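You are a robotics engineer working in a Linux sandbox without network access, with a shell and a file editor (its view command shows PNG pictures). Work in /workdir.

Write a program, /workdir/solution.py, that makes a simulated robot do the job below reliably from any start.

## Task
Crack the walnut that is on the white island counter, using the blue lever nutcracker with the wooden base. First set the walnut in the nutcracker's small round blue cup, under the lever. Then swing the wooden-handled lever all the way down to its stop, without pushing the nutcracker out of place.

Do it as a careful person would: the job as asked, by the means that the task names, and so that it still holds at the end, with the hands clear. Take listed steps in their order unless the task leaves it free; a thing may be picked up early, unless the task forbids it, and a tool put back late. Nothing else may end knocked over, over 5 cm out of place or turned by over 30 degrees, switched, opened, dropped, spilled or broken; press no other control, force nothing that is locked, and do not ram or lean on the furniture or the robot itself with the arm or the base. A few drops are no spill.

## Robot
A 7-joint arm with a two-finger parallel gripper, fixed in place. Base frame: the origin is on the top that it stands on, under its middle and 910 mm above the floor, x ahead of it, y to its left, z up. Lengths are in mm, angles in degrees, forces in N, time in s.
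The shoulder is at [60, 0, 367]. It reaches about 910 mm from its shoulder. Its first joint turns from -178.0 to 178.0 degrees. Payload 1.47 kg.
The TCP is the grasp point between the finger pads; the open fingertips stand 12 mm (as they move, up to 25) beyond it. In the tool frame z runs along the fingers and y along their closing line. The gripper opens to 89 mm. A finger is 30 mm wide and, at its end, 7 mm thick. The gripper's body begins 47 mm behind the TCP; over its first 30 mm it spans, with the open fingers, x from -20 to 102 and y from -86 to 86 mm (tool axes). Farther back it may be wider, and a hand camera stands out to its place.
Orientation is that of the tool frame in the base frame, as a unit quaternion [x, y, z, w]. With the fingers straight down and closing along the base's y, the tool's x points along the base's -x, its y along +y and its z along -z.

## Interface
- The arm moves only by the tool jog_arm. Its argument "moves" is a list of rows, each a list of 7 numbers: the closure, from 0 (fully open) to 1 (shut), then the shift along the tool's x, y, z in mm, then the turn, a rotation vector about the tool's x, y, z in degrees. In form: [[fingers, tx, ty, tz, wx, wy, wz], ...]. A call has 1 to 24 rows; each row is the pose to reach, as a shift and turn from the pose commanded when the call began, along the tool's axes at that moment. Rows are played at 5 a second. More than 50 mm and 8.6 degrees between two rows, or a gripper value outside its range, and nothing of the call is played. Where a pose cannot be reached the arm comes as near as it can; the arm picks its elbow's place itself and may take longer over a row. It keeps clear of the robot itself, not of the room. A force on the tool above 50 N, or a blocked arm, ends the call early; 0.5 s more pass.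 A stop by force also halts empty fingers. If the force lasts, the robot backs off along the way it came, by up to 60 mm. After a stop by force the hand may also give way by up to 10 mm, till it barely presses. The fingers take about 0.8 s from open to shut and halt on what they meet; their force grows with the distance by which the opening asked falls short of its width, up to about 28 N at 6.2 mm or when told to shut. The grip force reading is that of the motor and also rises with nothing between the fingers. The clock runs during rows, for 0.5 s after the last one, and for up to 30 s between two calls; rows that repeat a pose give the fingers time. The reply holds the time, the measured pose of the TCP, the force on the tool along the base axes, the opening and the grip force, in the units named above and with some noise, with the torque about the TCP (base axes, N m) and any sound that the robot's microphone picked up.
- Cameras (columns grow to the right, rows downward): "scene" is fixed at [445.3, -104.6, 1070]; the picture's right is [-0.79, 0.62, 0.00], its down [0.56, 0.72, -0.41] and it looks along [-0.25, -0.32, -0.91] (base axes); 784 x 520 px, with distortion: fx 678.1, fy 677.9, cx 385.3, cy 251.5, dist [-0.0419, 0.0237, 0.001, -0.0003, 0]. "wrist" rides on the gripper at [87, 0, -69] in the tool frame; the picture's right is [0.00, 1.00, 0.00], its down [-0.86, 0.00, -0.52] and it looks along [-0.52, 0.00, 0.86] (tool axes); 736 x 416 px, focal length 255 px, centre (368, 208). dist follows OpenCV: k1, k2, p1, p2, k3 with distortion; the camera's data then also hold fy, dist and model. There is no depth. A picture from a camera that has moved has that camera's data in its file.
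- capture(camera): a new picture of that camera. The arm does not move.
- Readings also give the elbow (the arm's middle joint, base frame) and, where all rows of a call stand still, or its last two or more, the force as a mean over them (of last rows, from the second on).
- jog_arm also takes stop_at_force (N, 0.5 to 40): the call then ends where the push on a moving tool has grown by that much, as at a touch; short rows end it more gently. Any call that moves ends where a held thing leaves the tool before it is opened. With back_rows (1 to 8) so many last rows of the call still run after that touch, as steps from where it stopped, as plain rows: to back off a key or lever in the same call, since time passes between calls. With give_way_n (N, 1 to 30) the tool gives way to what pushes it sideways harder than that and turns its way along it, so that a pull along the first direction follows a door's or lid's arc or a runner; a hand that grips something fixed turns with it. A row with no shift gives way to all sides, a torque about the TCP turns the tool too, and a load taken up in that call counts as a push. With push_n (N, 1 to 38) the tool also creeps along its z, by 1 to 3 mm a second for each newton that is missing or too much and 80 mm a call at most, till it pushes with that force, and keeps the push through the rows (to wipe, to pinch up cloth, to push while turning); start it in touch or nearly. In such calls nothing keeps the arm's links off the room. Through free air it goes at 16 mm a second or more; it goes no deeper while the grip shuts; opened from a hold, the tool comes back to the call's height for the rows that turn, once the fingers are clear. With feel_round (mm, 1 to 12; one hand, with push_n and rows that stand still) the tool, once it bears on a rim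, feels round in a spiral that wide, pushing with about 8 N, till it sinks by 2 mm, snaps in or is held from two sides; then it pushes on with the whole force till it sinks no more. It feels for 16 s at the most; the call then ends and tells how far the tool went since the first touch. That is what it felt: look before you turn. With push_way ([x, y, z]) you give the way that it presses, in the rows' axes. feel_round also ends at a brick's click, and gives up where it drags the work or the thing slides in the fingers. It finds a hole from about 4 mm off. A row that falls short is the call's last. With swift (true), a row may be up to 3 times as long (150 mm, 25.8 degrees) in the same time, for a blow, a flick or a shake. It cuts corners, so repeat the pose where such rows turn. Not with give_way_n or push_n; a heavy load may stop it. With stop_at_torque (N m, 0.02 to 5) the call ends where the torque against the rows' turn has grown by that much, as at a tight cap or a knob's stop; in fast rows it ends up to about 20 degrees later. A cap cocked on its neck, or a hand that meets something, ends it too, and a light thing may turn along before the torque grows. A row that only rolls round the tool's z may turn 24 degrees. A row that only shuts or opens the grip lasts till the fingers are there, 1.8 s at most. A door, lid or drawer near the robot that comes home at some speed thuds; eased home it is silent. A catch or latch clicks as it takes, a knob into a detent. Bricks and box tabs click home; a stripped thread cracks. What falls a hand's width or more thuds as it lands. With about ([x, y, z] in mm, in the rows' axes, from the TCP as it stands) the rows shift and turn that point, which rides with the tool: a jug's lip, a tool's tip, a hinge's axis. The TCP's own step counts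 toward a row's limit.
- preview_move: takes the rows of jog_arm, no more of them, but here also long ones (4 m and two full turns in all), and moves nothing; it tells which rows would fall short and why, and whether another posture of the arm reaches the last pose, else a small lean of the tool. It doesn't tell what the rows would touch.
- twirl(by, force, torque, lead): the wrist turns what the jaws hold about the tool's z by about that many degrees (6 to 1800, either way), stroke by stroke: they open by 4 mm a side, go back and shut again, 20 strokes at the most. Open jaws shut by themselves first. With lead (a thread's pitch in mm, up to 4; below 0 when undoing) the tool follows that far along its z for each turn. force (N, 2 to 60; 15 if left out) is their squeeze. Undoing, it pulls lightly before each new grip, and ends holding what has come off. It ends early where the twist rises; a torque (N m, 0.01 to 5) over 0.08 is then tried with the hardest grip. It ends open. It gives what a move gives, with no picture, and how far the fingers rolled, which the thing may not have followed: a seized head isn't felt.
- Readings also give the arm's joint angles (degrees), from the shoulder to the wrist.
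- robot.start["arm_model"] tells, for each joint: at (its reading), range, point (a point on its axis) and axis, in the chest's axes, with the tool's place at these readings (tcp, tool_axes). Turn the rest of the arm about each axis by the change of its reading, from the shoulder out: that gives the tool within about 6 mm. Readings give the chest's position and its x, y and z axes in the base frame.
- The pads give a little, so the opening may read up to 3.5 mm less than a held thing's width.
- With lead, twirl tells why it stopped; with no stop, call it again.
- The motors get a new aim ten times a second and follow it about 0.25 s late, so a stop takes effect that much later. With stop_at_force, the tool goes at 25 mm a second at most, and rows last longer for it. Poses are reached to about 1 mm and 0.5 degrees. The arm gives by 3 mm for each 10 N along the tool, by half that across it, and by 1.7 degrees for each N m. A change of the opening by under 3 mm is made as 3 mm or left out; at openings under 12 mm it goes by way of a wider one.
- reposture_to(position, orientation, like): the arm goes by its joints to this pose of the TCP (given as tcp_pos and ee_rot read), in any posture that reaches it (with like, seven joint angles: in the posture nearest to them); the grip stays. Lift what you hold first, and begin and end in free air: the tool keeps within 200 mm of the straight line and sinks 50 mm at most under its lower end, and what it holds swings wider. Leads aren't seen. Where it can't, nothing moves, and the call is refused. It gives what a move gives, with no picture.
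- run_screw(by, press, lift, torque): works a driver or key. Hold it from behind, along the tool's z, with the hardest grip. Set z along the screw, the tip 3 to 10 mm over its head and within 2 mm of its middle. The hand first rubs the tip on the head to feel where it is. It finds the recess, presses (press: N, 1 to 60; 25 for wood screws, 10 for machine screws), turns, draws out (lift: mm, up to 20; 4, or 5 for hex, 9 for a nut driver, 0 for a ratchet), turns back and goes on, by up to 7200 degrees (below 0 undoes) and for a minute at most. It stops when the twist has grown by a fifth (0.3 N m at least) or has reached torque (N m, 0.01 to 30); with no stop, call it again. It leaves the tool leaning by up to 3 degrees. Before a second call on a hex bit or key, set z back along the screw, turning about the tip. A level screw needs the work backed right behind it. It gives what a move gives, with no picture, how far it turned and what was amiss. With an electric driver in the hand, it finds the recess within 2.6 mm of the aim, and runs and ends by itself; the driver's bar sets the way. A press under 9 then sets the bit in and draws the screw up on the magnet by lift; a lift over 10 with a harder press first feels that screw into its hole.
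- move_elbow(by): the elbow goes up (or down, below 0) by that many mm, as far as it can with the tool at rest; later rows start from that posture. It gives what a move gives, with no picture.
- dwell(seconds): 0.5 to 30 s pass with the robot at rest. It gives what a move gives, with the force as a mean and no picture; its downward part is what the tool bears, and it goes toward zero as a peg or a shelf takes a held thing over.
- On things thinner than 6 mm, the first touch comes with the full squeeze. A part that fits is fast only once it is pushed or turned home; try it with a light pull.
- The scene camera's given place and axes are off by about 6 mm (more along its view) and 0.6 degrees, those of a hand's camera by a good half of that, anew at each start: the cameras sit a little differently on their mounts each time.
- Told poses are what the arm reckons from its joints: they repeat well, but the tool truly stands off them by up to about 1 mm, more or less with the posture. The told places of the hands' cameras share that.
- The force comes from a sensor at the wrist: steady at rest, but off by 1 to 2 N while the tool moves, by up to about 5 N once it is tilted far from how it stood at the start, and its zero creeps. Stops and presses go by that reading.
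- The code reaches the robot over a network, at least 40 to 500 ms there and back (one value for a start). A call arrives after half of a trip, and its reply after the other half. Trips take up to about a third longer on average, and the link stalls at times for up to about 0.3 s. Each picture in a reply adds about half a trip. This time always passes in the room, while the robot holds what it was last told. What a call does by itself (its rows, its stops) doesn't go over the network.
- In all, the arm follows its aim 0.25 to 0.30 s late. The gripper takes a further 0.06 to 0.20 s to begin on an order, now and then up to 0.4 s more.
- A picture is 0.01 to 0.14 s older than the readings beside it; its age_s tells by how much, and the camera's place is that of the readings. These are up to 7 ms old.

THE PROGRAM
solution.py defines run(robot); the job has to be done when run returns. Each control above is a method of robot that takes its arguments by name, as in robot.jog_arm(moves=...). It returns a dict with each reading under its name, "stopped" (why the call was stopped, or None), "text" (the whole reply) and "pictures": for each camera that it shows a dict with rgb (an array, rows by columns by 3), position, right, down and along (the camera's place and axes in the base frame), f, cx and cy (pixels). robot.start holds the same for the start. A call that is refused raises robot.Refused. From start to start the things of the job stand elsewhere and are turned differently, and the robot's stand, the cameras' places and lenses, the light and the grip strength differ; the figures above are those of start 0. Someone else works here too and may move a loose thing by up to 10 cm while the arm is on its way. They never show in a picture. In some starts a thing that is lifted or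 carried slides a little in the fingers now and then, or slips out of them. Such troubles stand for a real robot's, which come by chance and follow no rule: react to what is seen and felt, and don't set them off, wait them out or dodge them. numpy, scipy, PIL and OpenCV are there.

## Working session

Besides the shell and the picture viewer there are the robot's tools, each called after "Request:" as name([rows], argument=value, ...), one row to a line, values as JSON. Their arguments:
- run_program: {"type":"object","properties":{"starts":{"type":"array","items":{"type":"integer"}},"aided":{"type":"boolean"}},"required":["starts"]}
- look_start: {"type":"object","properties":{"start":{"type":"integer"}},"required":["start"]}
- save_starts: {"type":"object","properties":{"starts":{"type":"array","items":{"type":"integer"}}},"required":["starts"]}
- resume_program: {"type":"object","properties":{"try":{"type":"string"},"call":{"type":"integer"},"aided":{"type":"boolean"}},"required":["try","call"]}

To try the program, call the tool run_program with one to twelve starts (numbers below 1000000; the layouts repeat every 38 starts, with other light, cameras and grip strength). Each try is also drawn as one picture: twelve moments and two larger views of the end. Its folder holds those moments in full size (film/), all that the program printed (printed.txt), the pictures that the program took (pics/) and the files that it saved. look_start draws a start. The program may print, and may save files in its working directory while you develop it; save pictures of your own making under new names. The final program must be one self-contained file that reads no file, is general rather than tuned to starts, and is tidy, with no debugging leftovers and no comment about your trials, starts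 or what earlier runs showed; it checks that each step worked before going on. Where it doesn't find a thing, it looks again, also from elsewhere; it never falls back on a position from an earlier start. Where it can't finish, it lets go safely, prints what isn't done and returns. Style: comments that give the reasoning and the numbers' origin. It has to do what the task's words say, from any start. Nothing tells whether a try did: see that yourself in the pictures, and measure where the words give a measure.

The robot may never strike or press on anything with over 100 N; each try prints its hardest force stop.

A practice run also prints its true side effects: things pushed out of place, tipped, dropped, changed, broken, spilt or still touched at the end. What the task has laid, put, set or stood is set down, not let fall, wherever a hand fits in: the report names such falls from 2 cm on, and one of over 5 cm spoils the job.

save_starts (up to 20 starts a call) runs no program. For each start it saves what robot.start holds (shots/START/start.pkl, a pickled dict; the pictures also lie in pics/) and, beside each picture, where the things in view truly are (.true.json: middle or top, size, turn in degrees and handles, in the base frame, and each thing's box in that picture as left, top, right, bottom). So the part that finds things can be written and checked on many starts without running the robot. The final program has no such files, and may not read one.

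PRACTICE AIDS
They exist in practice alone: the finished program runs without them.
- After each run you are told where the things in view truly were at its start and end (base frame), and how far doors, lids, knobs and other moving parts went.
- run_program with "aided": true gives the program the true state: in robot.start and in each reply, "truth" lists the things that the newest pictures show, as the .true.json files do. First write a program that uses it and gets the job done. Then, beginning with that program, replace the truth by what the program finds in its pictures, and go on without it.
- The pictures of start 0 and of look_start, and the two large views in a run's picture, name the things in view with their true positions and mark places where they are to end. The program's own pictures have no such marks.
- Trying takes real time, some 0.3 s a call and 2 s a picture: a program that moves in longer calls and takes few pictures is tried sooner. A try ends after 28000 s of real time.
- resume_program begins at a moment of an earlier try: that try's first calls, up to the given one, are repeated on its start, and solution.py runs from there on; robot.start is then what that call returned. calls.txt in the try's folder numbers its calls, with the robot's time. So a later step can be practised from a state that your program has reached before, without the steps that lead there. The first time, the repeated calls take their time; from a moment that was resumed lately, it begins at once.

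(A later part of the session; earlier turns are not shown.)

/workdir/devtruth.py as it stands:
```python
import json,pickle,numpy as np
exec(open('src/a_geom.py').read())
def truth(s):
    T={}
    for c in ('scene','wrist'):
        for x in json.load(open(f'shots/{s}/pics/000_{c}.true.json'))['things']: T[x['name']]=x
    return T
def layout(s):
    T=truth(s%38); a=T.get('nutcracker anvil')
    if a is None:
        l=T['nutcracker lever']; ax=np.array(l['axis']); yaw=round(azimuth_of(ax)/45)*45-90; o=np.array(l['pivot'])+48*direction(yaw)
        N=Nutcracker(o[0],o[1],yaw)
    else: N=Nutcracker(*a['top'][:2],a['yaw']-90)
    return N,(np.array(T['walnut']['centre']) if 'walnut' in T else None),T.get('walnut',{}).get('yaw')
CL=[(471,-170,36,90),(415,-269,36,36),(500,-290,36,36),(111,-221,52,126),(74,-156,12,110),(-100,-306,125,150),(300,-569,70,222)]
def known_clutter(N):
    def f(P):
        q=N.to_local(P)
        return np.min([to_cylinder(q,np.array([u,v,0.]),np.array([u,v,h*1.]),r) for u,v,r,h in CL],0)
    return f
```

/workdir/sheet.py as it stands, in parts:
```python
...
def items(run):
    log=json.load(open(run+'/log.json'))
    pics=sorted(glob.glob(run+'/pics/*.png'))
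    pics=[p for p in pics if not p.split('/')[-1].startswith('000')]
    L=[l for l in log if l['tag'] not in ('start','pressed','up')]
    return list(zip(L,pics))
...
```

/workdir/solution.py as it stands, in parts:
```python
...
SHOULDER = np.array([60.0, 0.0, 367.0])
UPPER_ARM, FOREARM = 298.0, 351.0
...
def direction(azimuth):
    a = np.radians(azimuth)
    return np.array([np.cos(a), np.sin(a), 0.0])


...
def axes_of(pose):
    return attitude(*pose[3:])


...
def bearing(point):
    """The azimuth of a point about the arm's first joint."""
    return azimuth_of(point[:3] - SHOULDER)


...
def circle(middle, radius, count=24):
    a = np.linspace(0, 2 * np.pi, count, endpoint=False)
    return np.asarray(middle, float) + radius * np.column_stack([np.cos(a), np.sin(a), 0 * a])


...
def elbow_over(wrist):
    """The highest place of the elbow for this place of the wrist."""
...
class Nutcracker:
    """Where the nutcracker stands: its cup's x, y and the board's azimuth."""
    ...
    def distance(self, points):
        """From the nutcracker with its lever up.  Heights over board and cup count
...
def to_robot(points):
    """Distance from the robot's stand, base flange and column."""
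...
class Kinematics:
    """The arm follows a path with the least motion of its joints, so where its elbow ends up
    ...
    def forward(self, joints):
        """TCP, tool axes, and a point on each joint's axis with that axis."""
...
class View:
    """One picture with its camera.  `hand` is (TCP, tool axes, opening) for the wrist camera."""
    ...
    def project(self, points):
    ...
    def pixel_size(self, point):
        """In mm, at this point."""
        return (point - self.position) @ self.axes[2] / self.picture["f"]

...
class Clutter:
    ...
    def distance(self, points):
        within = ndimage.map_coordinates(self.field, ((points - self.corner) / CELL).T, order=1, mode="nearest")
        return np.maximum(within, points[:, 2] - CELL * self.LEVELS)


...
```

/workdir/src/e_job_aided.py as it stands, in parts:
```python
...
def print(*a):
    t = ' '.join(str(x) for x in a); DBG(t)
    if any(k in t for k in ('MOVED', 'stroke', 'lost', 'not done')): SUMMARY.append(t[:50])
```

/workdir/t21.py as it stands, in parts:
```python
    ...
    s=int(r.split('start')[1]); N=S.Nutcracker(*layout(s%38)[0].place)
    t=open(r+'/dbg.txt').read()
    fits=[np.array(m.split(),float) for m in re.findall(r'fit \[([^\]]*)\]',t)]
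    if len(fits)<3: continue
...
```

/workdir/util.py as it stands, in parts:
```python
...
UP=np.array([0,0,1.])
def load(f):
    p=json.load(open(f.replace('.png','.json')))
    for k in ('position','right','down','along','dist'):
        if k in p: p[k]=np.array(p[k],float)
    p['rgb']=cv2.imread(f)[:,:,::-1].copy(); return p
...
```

View /tmp/w.png

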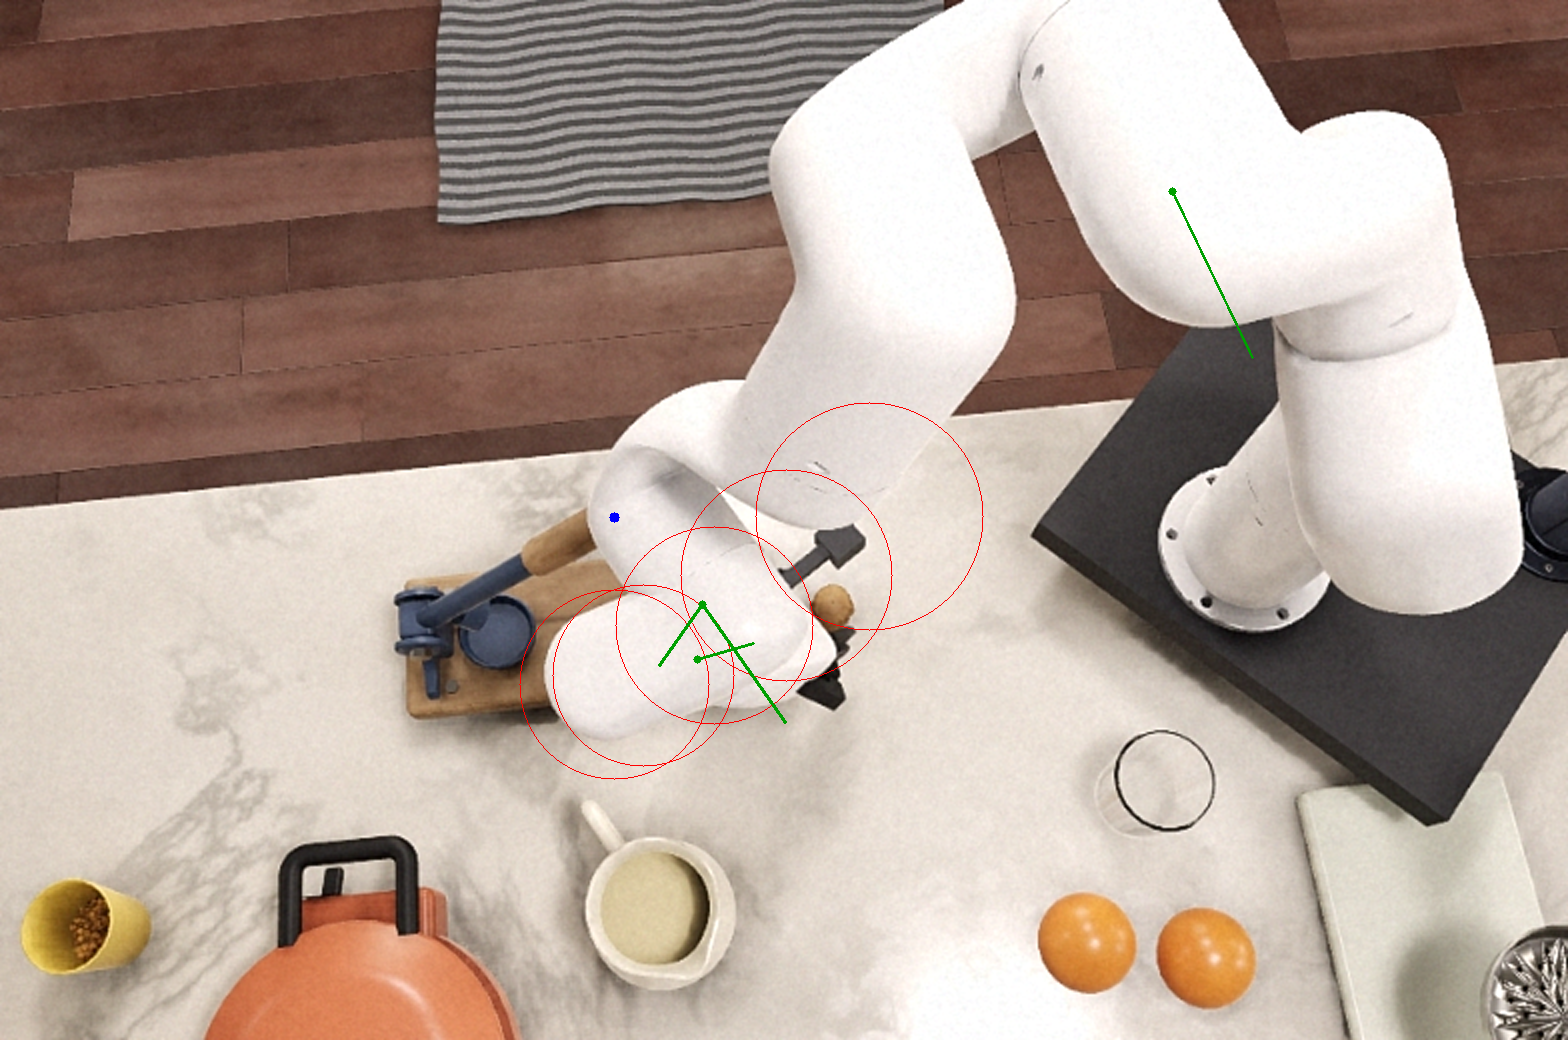

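```bash
cd /workdir; export OMP_NUM_THREADS=1; cat > t33.py <<'E'
import pickle,numpy as np,cv2,glob
from solution import *
from util import load
def cyl(a,b,r,n=24):
    ax=(b-a)/np.linalg.norm(b-a); u=np.cross(ax,[.3,.5,.8]); u/=np.linalg.norm(u); w=np.cross(ax,u)
    c=circle(0*UP,r,n)[:,:2]@np.array([u,w]); return np.vstack([a+c,b+c])
def links(K,q):
    tcp,tool,P,A=K.forward(np.array(q,float)); j,a5,a6,z=P[5],A[4],A[5],tool[:,2]; end=tcp-247*z
    return dict(housing=cyl(j+35*a6,j-100*a6,39),bracket=np.vstack([cyl(j-60*a6,j-100*a6,39),cyl(j-120*a5-60*a6,j-120*a5-95*a6,35)]),
                tube=cyl(j-115*a5,j-330*a5,40),last=cyl(end-30*z,end+100*z,39))
if __name__=='__main__':
    K0=Kinematics(pickle.load(open('shots/0/start.pkl','rb')))
    cases=[('runs/033_start92/pics/094_scene.png',K0,[-51.6,29.0,15.9,128.5,-24.5,59.1,175.6])]
    for s in range(38):
        st=pickle.load(open(f'shots/{s}/start.pkl','rb')); f=f'shots/{s}/pics/000_scene.png'; K=Kinematics(st); v=View(load(f))
        L=links(K,st['joint angles']); px=v.project(np.vstack([L['housing'],L['bracket']]))
        if (px>10).all() and (px<np.array(v.light.shape[::-1])-10).all(): cases.append((f,K,st['joint angles']))
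    print(len(cases)); T=[]
    for f,K,q in cases[:6]:
        p=load(f); v=View(p); im=cv2.resize(p['rgb'][...,::-1].copy(),None,fx=2,fy=2,interpolation=cv2.INTER_CUBIC); L=links(K,q)
        for (n,P),c in zip(L.items(),((0,0,255),(0,150,0),(255,0,0),(200,0,200))): cv2.polylines(im,[cv2.convexHull(((v.project(P)+.5)*2).astype(np.int32))],True,c,2)
        c=(v.project(L['bracket'].mean(0))+.5)*2; h=int(2*210/v.pixel_size(L['bracket'].mean(0)))
        T.append(cv2.resize(cv2.getRectSubPix(im,(2*h,2*h),tuple(map(float,c))),(420,420),interpolation=cv2.INTER_AREA))
    while len(T)%3: T.append(0*T[0])
    cv2.imwrite('/tmp/w.png',np.vstack([np.hstack(T[i:i+3]) for i in range(0,len(T),3)]))
E
python3 t33.py
```

```text
6
```

View /tmp/w.png

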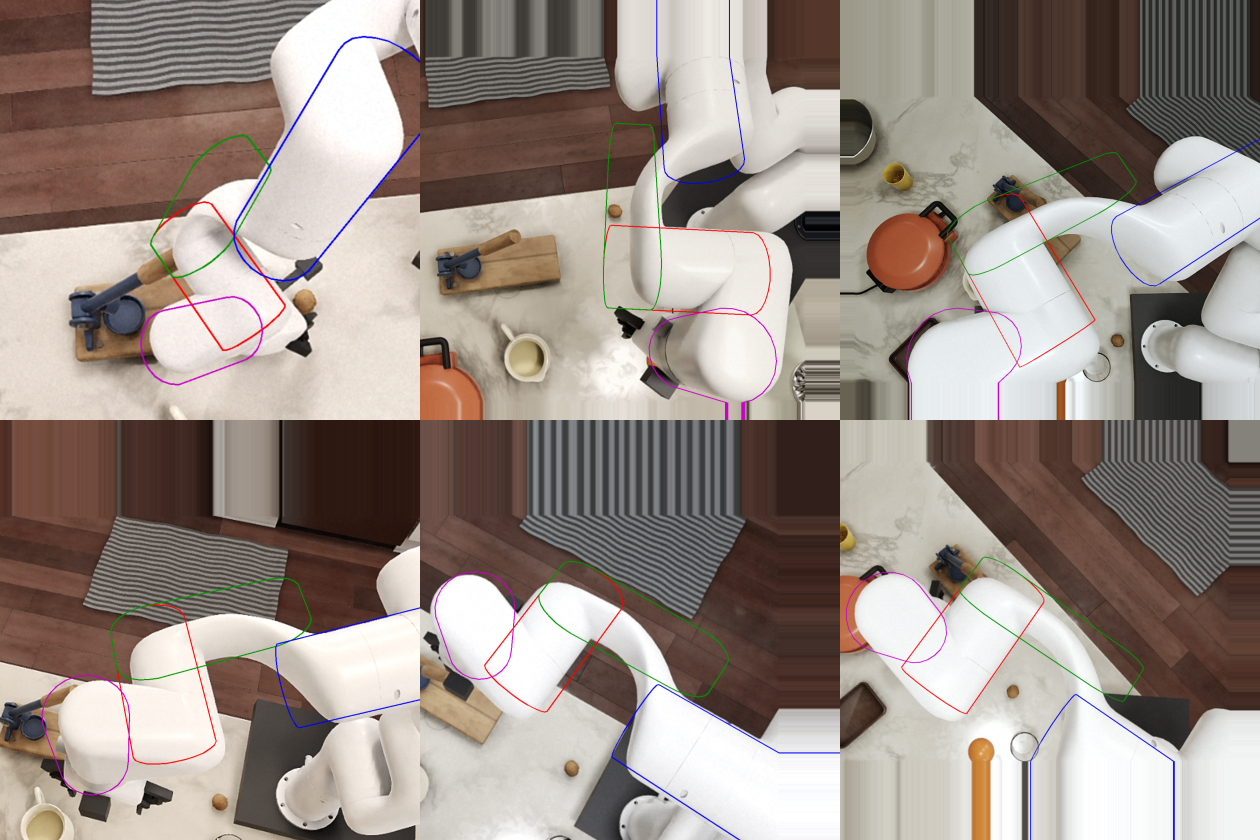

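```bash
cd /workdir; export OMP_NUM_THREADS=1; cat > t34.py <<'E'
import re,glob,pickle,numpy as np,sys
from solution import *
from devtruth import layout,known_clutter
K=Kinematics(pickle.load(open('shots/0/start.pkl','rb')))
unit=lambda v:v/np.linalg.norm(v)
def fa(w):
    t=(elbow_over(w)-w)/FOREARM; o=w-SHOULDER; return unit(342.5*t+77.5*unit(o-t*(o@t)))
def approx(pose,it):
    z=axes_of(pose)[:,2]; end=pose[:3]-z*247; j=end+40*(UP-direction(bearing(end)))
    for _ in range(it): f=fa(j); j=end+76*unit(f-z*(f@z))
    return end,z,j,fa(j)
def balls(end,z,j,f):
    a=np.cross(j-end,z)/76
    return np.array([end+32*z,end,j,j+48*a,j+40*a+65*f,j+70*f,j+140*f])
rows=[]
for r in sorted(glob.glob('runs/02[578]_*')):
    s=int(r.split('start')[1]); N,_,_=layout(s); N=Nutcracker(*N.place); kc=known_clutter(N)
    for l in open(r+'/dbg.txt'):
        if not l.startswith('   at'): continue
        g=[np.array(x.replace(',',' ').split(),float) for x in re.findall(r'\[([^\]]*)\]',l)]
        pose=np.concatenate([g[0],g[2]]); q=g[3]; tcp,tool,P,A=K.forward(q); z=tool[:,2]; B=balls(tcp-247*z,z,P[5],-A[4])
        d=np.array([N.distance(B),kc(B),to_robot(B),B[:,2]])-40
        rows.append((d.min(),s,pose.round(),q,d.min(1).round(),d.min(0).argmin(),[np.linalg.norm(balls(*approx(pose,it))-B,axis=1).max().round() for it in (1,2)]))
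rows.sort(key=lambda r:r[0])
seen=set()
for r in rows[:70]:
    if r[1] in seen: continue
    seen.add(r[1]); print(r[1:])
low=[r for r in rows if r[2][2]<330]
for k in (0,1): print(np.percentile([r[-1][k] for r in low],[50,75,90,97,100]))
E
python3 t34.py | sed 's/array//g; s/np.float64//g; s/np.int64//g; s/  */ /g' | cut -c1-190
```

```text
(64, ([ 318., -199., 61., -204., 35., 0.]), ([-35., 31., 1., 126., -8., 58., 176.]), ([ 8., 91., 254., 197.]), (3), [(3.0), (3.0)])
(71, ([ 234., -98., 70., -228., 65., 0.]), ([-26., 41., -12., 126., 15., 80., 176.]), ([ 18., 87., 220., 121.]), (3), [(25.0), (26.0)])
(54, ([ 228., -96., 70., -227., 65., 0.]), ([-26., 40., -12., 127., 14., 79., 176.]), ([ 18., 90., 219., 125.]), (3), [(23.0), (24.0)])
(59, ([ 30., -465., 99., -90., 0., -90.]), ([-100., 24., 6., 129., -6., 27., -90.]), ([ 24., 219., 239., 273.]), (0), [(9.0), (9.0)])
(55, ([ 312., -270., 98., -45., 0., -90.]), ([-48., 12., 1., 149., 0., 19., -92.]), ([ 24., 220., 165., 272.]), (0), [(4.0), (4.0)])
(43, ([ 312., -272., 99., -45., 0., -90.]), ([-47., 12., 0., 149., -1., 20., -91.]), ([ 25., 219., 165., 271.]), (0), [(5.0), (5.0)])
(62, ([ 313., -273., 99., -45., 0., -90.]), ([-49., 12., 2., 149., -1., 19., -91.]), ([ 25., 220., 165., 272.]), (0), [(3.0), (3.0)])
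(68, ([ 351., -308., 100., -45., 0., -90.]), ([-47., 18., 0., 139., -1., 24., -91.]), ([ 26., 220., 203., 271.]), (0), [(5.0), (5.0)])
(63, ([ 349., -308., 99., -45., 0., -90.]), ([-48., 18., 1., 139., -1., 24., -91.]), ([ 26., 221., 203., 272.]), (0), [(3.0), (3.0)])
(67, ([ 349., -308., 99., -45., 0., -90.]), ([-48., 18., 1., 139., -1., 24., -91.]), ([ 26., 221., 203., 272.]), (0), [(2.0), (2.0)])
(58, ([ 349., -308., 98., -45., 0., -90.]), ([-47., 18., 0., 139., 0., 24., -92.]), ([ 26., 221., 203., 271.]), (0), [(3.0), (3.0)])
(65, ([ 349., -307., 99., -45., 0., -90.]), ([-48., 18., 1., 139., 0., 24., -91.]), ([ 26., 221., 203., 272.]), (0), [(3.0), (3.0)])
(60, ([ 32., -413., 99., -90., 0., 90.]), ([-89., 17., -4., 140., 3., 23., 84.]), ([ 26., 218., 199., 276.]), (0), [(8.0), (8.0)])
(61, ([ 350., -306., 99., -45., 0., -90.]), ([-46., 18., 0., 139., 0., 23., -92.]), ([ 26., 217., 203., 273.]), (0), [(5.0), (5.0)])
(57, ([ 350., -307., 99., -45., 0., -90.]), ([-47., 18., 0., 139., -1., 23., -90.]), ([ 26., 221., 203., 273.]), (0), [(3.0), (3.0)])
(52, ([ 31., -414., 98., -90., 0., -90.]), ([-94., 17., 0., 140., -1., 22., -93.]), ([ 26., 221., 199., 277.]), (0), [(4.0), (4.0)])
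(53, ([ 312., -271., 98., -45., 0., -90.]), ([-49., 12., 2., 150., 0., 19., -91.]), ([ 28., 218., 162., 268.]), (0), [(6.0), (6.0)])
(69, ([ 312., -271., 99., -45., 0., -90.]), ([-47., 11., 0., 149., 1., 19., -93.]), ([ 28., 226., 165., 279.]), (0), [(7.0), (7.0)])
(70, ([ 346., -306., 99., -45., 0., -90.]), ([-48., 18., 1., 140., -1., 23., -91.]), ([ 28., 219., 200., 268.]), (0), [(7.0), (7.0)])
(73, ([ 347., -305., 98., -45., 0., -90.]), ([-48., 18., 1., 140., 0., 23., -92.]), ([ 28., 220., 200., 268.]), (0), [(6.0), (6.0)])
(66, ([ 312., -272., 103., -45., 0., -90.]), ([-47., 11., 0., 150., -1., 20., -91.]), ([ 29., 221., 161., 273.]), (0), [(6.0), (6.0)])
(56, ([ 313., -272., 103., -45., 0., -90.]), ([-48., 11., 1., 150., 0., 19., -92.]), ([ 30., 222., 161., 274.]), (0), [(5.0), (5.0)])
(75, ([ 312., -271., 102., -45., 0., -90.]), ([-47., 11., 0., 150., 0., 20., -93.]), ([ 30., 222., 161., 273.]), (0), [(5.0), (5.0)])
(74, ([ 312., -270., 98., -45., 0., -90.]), ([-47., 11., 0., 150., 0., 19., -91.]), ([ 30., 223., 161., 274.]), (0), [(2.0), (2.0)])
(72, ([ 312., -269., 98., -45., 0., -90.]), ([-47., 11., 0., 150., 1., 19., -93.]), ([ 30., 223., 161., 274.]), (0), [(2.0), (2.0)])
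[ 8. 23. 35. 58.82 339. ]
[ 8. 28.5 37. 55.82 339. ]
```

```bash
cd /workdir && cmp solution.py final.py && wc -l solution.py && sed -n 1,420p solution.py
```

```text
1151 solution.py
"""Crack the walnut with the lever nutcracker.

1. Survey the counter with the wrist camera: fit the nutcracker's outline, find the
   walnut and map whatever else stands there.
2. Take the walnut with leaning fingers, carry it low and set it down in the cup.
3. Push the handle along its arc with the shut fingertips until the lever is on its
   stop, let it spring up under the fingers and withdraw.

Every step is checked, by a picture, by the fingers' opening or by force and height.
A step that has failed is taken up again from a new look.
"""

import functools
import itertools

import cv2
import numpy as np
from scipy import ndimage
from scipy.optimize import least_squares
from scipy.spatial.transform import Rotation

UP = np.array([0.0, 0.0, 1.0])

# ---------------------------------------------------------------------------
# Sizes (mm, degrees, N)
# ---------------------------------------------------------------------------

# The robot, from its data sheet; its stand measured in pictures.
SHOULDER = np.array([60.0, 0.0, 367.0])
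UPPER_ARM, FOREARM = 298.0, 351.0
WRIST_BACK = 247.0              # TCP to the last bending joint, along the tool
WRIST_OFFSET = 76.0             # ... and across it, on the shoulder's side
WRIST_RADIUS = 55.0             # covers the wrist's housings and the forearm
FULL_OPENING = 88.8
STAND_PLATE = ((-136, -131, 68), (136, 230, 101))   # overhangs a round foot
STAND_FOOT_RADIUS = 116.0

# The walnut is 38 x 33 x 30 and rests on its flattest side.
NUT_HALF_HEIGHT = 15.0
NUT_RADIUS = 17.0

# The nutcracker, measured in side and top views.  Its frame has the origin on
# the counter under the cup, x along the board away from the hinge, z up.
BOARD = ((-73.3, -54.2, 0), (209, 54.2, 24))
CUP_RADIUS, CUP_FLOOR, CUP_RIM = 29.0, 32.0, 38.5
HINGE = np.array([-48.0, 0.0, 82.0])
LEVER_REST, LEVER_STOP = 50.0, -5.0     # slope of the lever: sprung up / on its stop
HANDLE_FROM, HANDLE_TO, HANDLE_RADIUS = 157.0, 264.0, 12.0

# Where the walnut's middle sits in the hand (tool frame): 8 mm inside the pads'
# tip and lower edge, so that the leaning fingers clear the counter and the rim.
GRIP = np.array([-7.0, 0.0, 15.5])
PICK_OPENING = 52.0             # 7 mm to spare on each side of the walnut's length


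class Unfinished(Exception):
    """The job cannot be carried on; the message says what is not done."""


# ---------------------------------------------------------------------------
# Poses.  A pose is the array [x, y, z of the TCP, heading, lean, roll].  Headings
# are not wrapped, so a path between two poses also says which way the hand turns.
# ---------------------------------------------------------------------------

def direction(azimuth):
    a = np.radians(azimuth)
    return np.array([np.cos(a), np.sin(a), 0.0])


def azimuth_of(v):
    return np.degrees(np.arctan2(v[1], v[0]))


def wrap(angle):
    return (angle + 180.0) % 360.0 - 180.0


def turn(rotvec):
    return Rotation.from_rotvec(rotvec, degrees=True).as_matrix()


def attitude(heading, lean=0.0, roll=0.0):
    """Tool axes with the camera towards `heading`.  A positive lean swings the
    fingers towards the heading too, which brings the camera on top."""
    ahead, t = direction(heading), np.radians(lean)
    x = ahead * np.cos(t) + UP * np.sin(t)
    z = ahead * np.sin(t) - UP * np.cos(t)
    return np.column_stack([x, np.cross(z, x), z]) @ turn([0, 0, roll])


def axes_of(pose):
    return attitude(*pose[3:])


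def holding(point, heading, lean, roll=0.0, grip=GRIP):
    """The pose that puts the hand's point `grip` at `point`."""
    return np.array([*(point - attitude(heading, lean, roll) @ grip), heading, lean, roll])


def shifted(pose, by):
    return pose + np.concatenate([by, np.zeros(3)])


def backed_off(pose, by):
    return shifted(pose, -by * axes_of(pose)[:, 2])


def bearing(point):
    """The azimuth of a point about the arm's first joint."""
    return azimuth_of(point[:3] - SHOULDER)


def around_robot(azimuth, radius, height, turned=0.0, lean=0.0):
    """A pose whose camera faces away from the robot, or `turned` from there."""
    return np.array([*(SHOULDER * [1, 1, 0] + radius * direction(azimuth) + height * UP),
                     azimuth + turned, lean, 0.0])


def sample_path(poses, step, angle):
    """Poses along a path, at most `step` mm and `angle` degrees apart."""
    path = []
    for a, b in zip(poses, poses[1:]):
        heading, lean, roll = np.abs(b - a)[3:]
        n = np.ceil(max(np.linalg.norm((b - a)[:3]) / step, np.hypot(heading + roll, lean) / angle, 1))
        path += [a + (b - a) * t for t in np.arange(1, n + 1) / n]
    return path


# ---------------------------------------------------------------------------
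# Shapes, for keeping the hand clear of things
# ---------------------------------------------------------------------------

def circle(middle, radius, count=24):
    a = np.linspace(0, 2 * np.pi, count, endpoint=False)
    return np.asarray(middle, float) + radius * np.column_stack([np.cos(a), np.sin(a), 0 * a])


def corners(low, high):
    return np.array(list(itertools.product(*zip(low, high))), float)


def to_box(points, low, high):
    d = np.maximum(np.array(low) - points, points - np.array(high))
    return np.linalg.norm(np.maximum(d, 0), axis=-1) + np.minimum(d.max(-1), 0)


def to_cylinder(points, a, b, radius):
    length = np.linalg.norm(b - a)
    axis = (b - a) / length
    t = (points - a) @ axis
    radial = np.linalg.norm(points - a - t[..., None] * axis, axis=-1) - radius
    axial = np.abs(t - length / 2) - length / 2
    return (np.hypot(np.maximum(radial, 0), np.maximum(axial, 0))
            + np.minimum(np.maximum(radial, axial), 0))


def bar_points(a, b, half_a, half_b=None, step=8.0):
    """Surface points of a bar from a to b whose section is a rectangle in x, y."""
    a, b, half_a = np.array(a, float), np.array(b, float), np.array(half_a, float)
    half_b = half_a if half_b is None else np.array(half_b, float)
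    points = []
    for t in np.linspace(0, 1, int(np.linalg.norm(b - a) / step) + 2):
        hx, hy = half_a + t * (half_b - half_a)
        x, y = np.meshgrid(np.linspace(-hx, hx, int(2 * hx / step) + 2),
                           np.linspace(-hy, hy, int(2 * hy / step) + 2))
        keep = (np.abs(x) == hx) | (np.abs(y) == hy) | (t == 0)
        points.append(np.column_stack([x[keep], y[keep], 0 * x[keep]]) + a + t * (b - a))
    return np.vstack(points)


def fingertip(opening):
    """How far the tips stand beyond the TCP: they ride on 55 mm links, 12 mm when open."""
    return np.sqrt(55.0 ** 2 - (opening / 2 - 8.7) ** 2) - 30.0


def hand_parts(opening):
    """Surface points of the hand's parts in the tool frame, from its outline in pictures."""
    tip, half = fingertip(opening), opening / 2
    elbow_y = np.interp(opening, [0, 36, 89], [46, 62, 81])
    elbow_z = np.interp(opening, [0, 36, 89], [-38, -46, -70])
    parts = [bar_points((0, 0, -47), (0, 0, -155), (22, 52), (38, 46), 12),      # body
             bar_points((0, 0, -155), (0, 0, -200), (38, 38), step=12),          # flange
             bar_points((-45, 0, -85), (-45, 0, -125), (13, 17)),                # box on the back
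             bar_points((80, 0, -92), (35, 0, -122), (5, 5)),                    # camera stalk
             bar_points((98, 0, -67), (99, 0, -94), (4, 14), (12, 14)),          # camera
             bar_points((86, 0, -73), (86, 0, -98), (12, 14))]
    for s in (1, -1):
        parts += [bar_points((0, s * (half + 3.5), tip), (0, s * (half + 3.5), tip - 41), (15, 3.5)),
                  bar_points((0, s * (half + 10.5), tip - 10), (0, s * (half + 10.5), tip - 41), (9, 3.5)),
                  bar_points((0, s * (half + 11), tip - 41), (0, s * 22, -50), (15, 6)),
                  bar_points((0, s * (half + 12), tip - 44), (0, s * elbow_y, elbow_z), (10, 6), (7, 6)),
                  bar_points((0, s * elbow_y, elbow_z), (0, s * 45, -85), (7, 6))]
    return parts


def hand_points(opening):
    return np.vstack(hand_parts(opening))


def elbow_over(wrist):
    """The highest place of the elbow for this place of the wrist."""
    span = np.linalg.norm(SHOULDER - wrist)
    bend = np.arccos(np.clip((FOREARM ** 2 + span ** 2 - UPPER_ARM ** 2) / (2 * FOREARM * span), -1, 1))
    toward = (SHOULDER - wrist) / span
    outward = direction(bearing(wrist))
    above = outward * toward[2] - UP * (toward @ outward)
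    return wrist + FOREARM * (toward * np.cos(bend) + above * np.sin(bend))


def wrist_joint(pose):
    """The last bending joint: it is set off from the tool's axis towards the elbow."""
    z = axes_of(pose)[:, 2]
    end = pose[:3] - z * WRIST_BACK
    roughly = end + 40 * (UP - direction(bearing(end)))
    offset = elbow_over(roughly) - end
    offset -= z * (offset @ z)
    return end + offset / max(np.linalg.norm(offset), 1.0) * WRIST_OFFSET


def wrist_balls(pose):
    """Middles of balls that cover the wrist and the forearm's near half."""
    z, joint = axes_of(pose)[:, 2], wrist_joint(pose)
    forearm = elbow_over(joint) - joint
    return np.array([pose[:3] - z * back for back in (215, WRIST_BACK)]
                    + [joint + t * forearm for t in (0, 0.2, 0.4)])


class Nutcracker:
    """Where the nutcracker stands: its cup's x, y and the board's azimuth."""

    def __init__(self, x, y, yaw):
        self.place = np.array([x, y, yaw], float)
        self.origin, self.yaw = np.array([x, y, 0.0]), yaw
        self.axes = turn([0, 0, yaw])
        self.facing = bearing(self.origin) + wrap(yaw + 180 - bearing(self.origin))     # the heading into the cup

    def to_base(self, local):
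        return np.asarray(local, float) @ self.axes.T + self.origin

    def to_local(self, points):
        return (points - self.origin) @ self.axes

    @staticmethod
    def on_lever(along, above=0.0, slope=LEVER_REST):
        """A point of the lever, in the nutcracker's frame."""
        c, s = np.cos(np.radians(slope)), np.sin(np.radians(slope))
        return HINGE + np.array([along * c - above * s, 0.0, along * s + above * c])

    def outlines(self):
        """Corners of convex shapes that cover it."""
        lever = [self.on_lever(along, above) + [0, side, 0]
                 for along, above, side in corners((0, -13, -13), (HANDLE_TO, 13, 13))]
        post_and_ram = corners((-70, -30, 24), (0, 30, 130))
        return [self.to_base(part) for part in (corners(*BOARD), post_and_ram, lever)]

    def distance(self, points):
        """From the nutcracker with its lever up.  Heights over board and cup count
        fourfold: they are known far better than where the nutcracker stands."""
        q, lever, side = self.to_local(points), self.on_lever, np.array([0.0, 27.0, 0.0])
        tall = np.array([1.0, 1.0, 4.0])
        return np.min([to_box(q * tall, BOARD[0] * tall, BOARD[1] * tall),
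                       to_cylinder(q * tall, 0 * UP, CUP_RIM * tall * UP, CUP_RADIUS),
                       to_box(q, (-64, -16, 24), (-33, 16, 82)),                 # post
                       to_box(q, (-53, -45, 24), (-28, 45, 40)),                 # ribs and bolts
                       to_cylinder(q, HINGE - side, HINGE + side, 19),           # hinge
                       to_cylinder(q, lever(48), lever(48, -20), 16),            # ram
                       to_cylinder(q, HINGE, lever(HANDLE_FROM), 8),
                       to_cylinder(q, lever(HANDLE_FROM), lever(HANDLE_TO), HANDLE_RADIUS)], axis=0)


def stand_outlines():
    """Corners of the convex parts of the robot's stand and column."""
    axis = SHOULDER * [1, 1, 0]
    return [corners(*STAND_PLATE), np.vstack([circle(z * UP, STAND_FOOT_RADIUS) for z in (0, 70)]),
            np.vstack([circle(axis + z * UP, 64) for z in (100, 300)])]


def to_robot(points):
    """Distance from the robot's stand, base flange and column."""
    axis = SHOULDER * [1, 1, 0]
    return np.min([to_box(points, *STAND_PLATE),
                   to_cylinder(points, 0 * UP, 70 * UP, STAND_FOOT_RADIUS),
                   to_cylinder(points, axis + 100 * UP, axis + 115 * UP, 64),
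                   to_cylinder(points, axis + 100 * UP, SHOULDER + 60 * UP, 52)], axis=0)


# ---------------------------------------------------------------------------
# The arm
# ---------------------------------------------------------------------------

class Kinematics:
    """The arm follows a path with the least motion of its joints, so where its elbow ends up
    depends on the whole way.  This plays a way through beforehand."""

    def __init__(self, start):
        model, chest, axes = start["arm_model"], np.array(start["chest position"]), np.array(start["chest axes"])
        self.at = np.array(model["at"])
        self.low, self.high = (np.array(model["range"]) + [4, -4]).T       # joints ease off before their ends
        self.points, self.tcp = chest + np.array(model["point"]) @ axes, chest + np.array(model["tcp"]) @ axes
        self.axes, self.tool = np.array(model["axis"]) @ axes, (np.array(model["tool_axes"]) @ axes).T

    def forward(self, joints):
        """TCP, tool axes, and a point on each joint's axis with that axis."""
        rotation, shift, points, axes = np.eye(3), np.zeros(3), [], []
        for point, axis, turned in zip(self.points, self.axes, turn(self.axes * (joints - self.at)[:, None])):
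            points.append(rotation @ point + shift)
            axes.append(rotation @ axis)
            rotation, shift = rotation @ turned, points[-1] - rotation @ turned @ point
        return rotation @ self.tcp + shift, rotation @ self.tool, np.array(points), np.array(axes)

    def play(self, joints, poses):
        """The joint angles after this way; None if it is out of reach, or if the elbow sinks
        more than 80 mm under its highest place and so swings out over the counter."""
        joints = np.array(joints, float)
        for pose in sample_path(poses, 20, 4):
            for _ in range(6):
                tcp, tool, points, axes = self.forward(joints)
                error = np.concatenate([(pose[:3] - tcp) / 1000,        # metres and radians
                                        Rotation.from_matrix(axes_of(pose) @ tool.T).as_rotvec()])
                if np.abs(error).max() < 0.001:
                    break
                jacobian = np.vstack([np.cross(axes, tcp - points).T / 1000, axes.T])
                step = np.degrees(np.linalg.pinv(jacobian) @ error)
                free = ~((joints <= self.low) & (step < 0) | (joints >= self.high) & (step > 0))
                step = np.degrees(np.linalg.pinv(jacobian * free) @ error)
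                joints = np.clip(joints + step * min(1, 15 / np.abs(step).max()), self.low, self.high)
            else:
                return None
            if points[3, 2] < elbow_over(points[5])[2] - 80:
                return None
        return joints


class Arm:
    """Moves the tool along paths given in the base frame."""

    MAX_ROWS = 24

    def __init__(self, robot):
        self.robot, self.reply = robot, robot.start
        self.opening = FULL_OPENING
        self.frame = self.measured()        # position and axes that the next rows count from
        position, axes = self.frame
        turned = wrap(azimuth_of(axes[:, 0]) - bearing(position))
        self.pose = np.array([*position, bearing(position) + turned, 0, 0])

    def measured(self):
        return np.array(self.reply["tcp_pos"], float), Rotation.from_quat(self.reply["ee_rot"]).as_matrix()

    def lag(self):
        """How far the TCP stands off its aim; this carries over to nearby poses."""
        return self.measured()[0] - self.frame[0]

    def width(self):
        return self.reply["gripper_width"]

    def joints(self):
        return self.reply["joint angles"]

    def rows(self, poses):
        position, axes = self.frame
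        closure = float(np.clip(1 - self.opening / FULL_OPENING, 0, 1))
        return [[closure, *(axes.T @ (pose[:3] - position)).tolist(),
                 *Rotation.from_matrix(axes.T @ axes_of(pose)).as_rotvec(degrees=True).tolist()] for pose in poses]

    def can_follow(self, poses):
        """Whether joints and self-collision allow this path from where the arm is."""
        path = sample_path([self.pose, *poses], 40, 12)
        keep = np.unique(np.linspace(len(path) - 1, 0, self.MAX_ROWS).round().astype(int))
        try:
            answer = self.robot.preview_move(moves=self.rows([path[i] for i in keep]))
        except self.robot.Refused:
            return False
        return "fall short" not in answer["text"]

    def follow(self, poses, step=35.0, angle=7.0, loaded=False, **options):
        """Go through the poses, in rows of `step` mm and `angle` degrees (50 and 8.6 are allowed).
        False if the move was stopped or fell short.  `loaded` says that the tool pushes on
        something and so lags its aim."""
        path = sample_path([self.pose, *poses], step, angle)
        for i in range(0, len(path), self.MAX_ROWS):
            part = path[i:i + self.MAX_ROWS]
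            self.reply = self.robot.jog_arm(moves=self.rows(part), **options)
            position, axes = self.measured()

            def apart(pose):        # a degree weighs as 2 mm; free moves end within 2 mm and 0.5 degrees
                return (np.linalg.norm(pose[:3] - position)
                        + 2 * np.degrees(Rotation.from_matrix(axes.T @ axes_of(pose)).magnitude()))

            if self.reply["stopped"] or (apart(part[-1]) > 10 and not loaded):
                self.pose = np.array([*position, *min([self.pose, *part], key=apart)[3:]])
                self.frame = position, axes
                return False
            self.pose, self.frame = part[-1], (part[-1][:3], axes_of(part[-1]))
        return True

    def swing(self, pose):
        """Go to a high pose on an arc round the robot."""
        a, b = (np.array([bearing(p), np.linalg.norm((p[:3] - SHOULDER)[:2]), p[2], p[3] - bearing(p), p[4]])
                for p in (self.pose, pose))
        steps = 1 + int(abs(b - a)[0] / 20)
        arc = [around_robot(*between) for between in np.linspace(a, b, steps + 1)[1:]]
        return self.follow(arc, step=45, angle=8)

    def set_opening(self, opening):
        self.opening = opening
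        self.reply = self.robot.jog_arm(moves=self.rows([self.pose] * 4))       # the fingers take 0.8 s

    def reposture(self, pose):
        """Go to a high, upright pose by the joints: elbow up, wrist joints mid-range."""
        like = [bearing(pose), -15, 0, 110, 0, 70, 0]
        try:
            self.reply = self.robot.reposture_to(position=pose[:3].tolist(), like=like,
                                                 orientation=Rotation.from_matrix(axes_of(pose)).as_quat().tolist())
        except self.robot.Refused:
            return False
        self.frame = self.measured() if self.reply["stopped"] else (pose[:3], axes_of(pose))
        self.pose = np.array([*self.frame[0], *pose[3:]])
        return not self.reply["stopped"]
```

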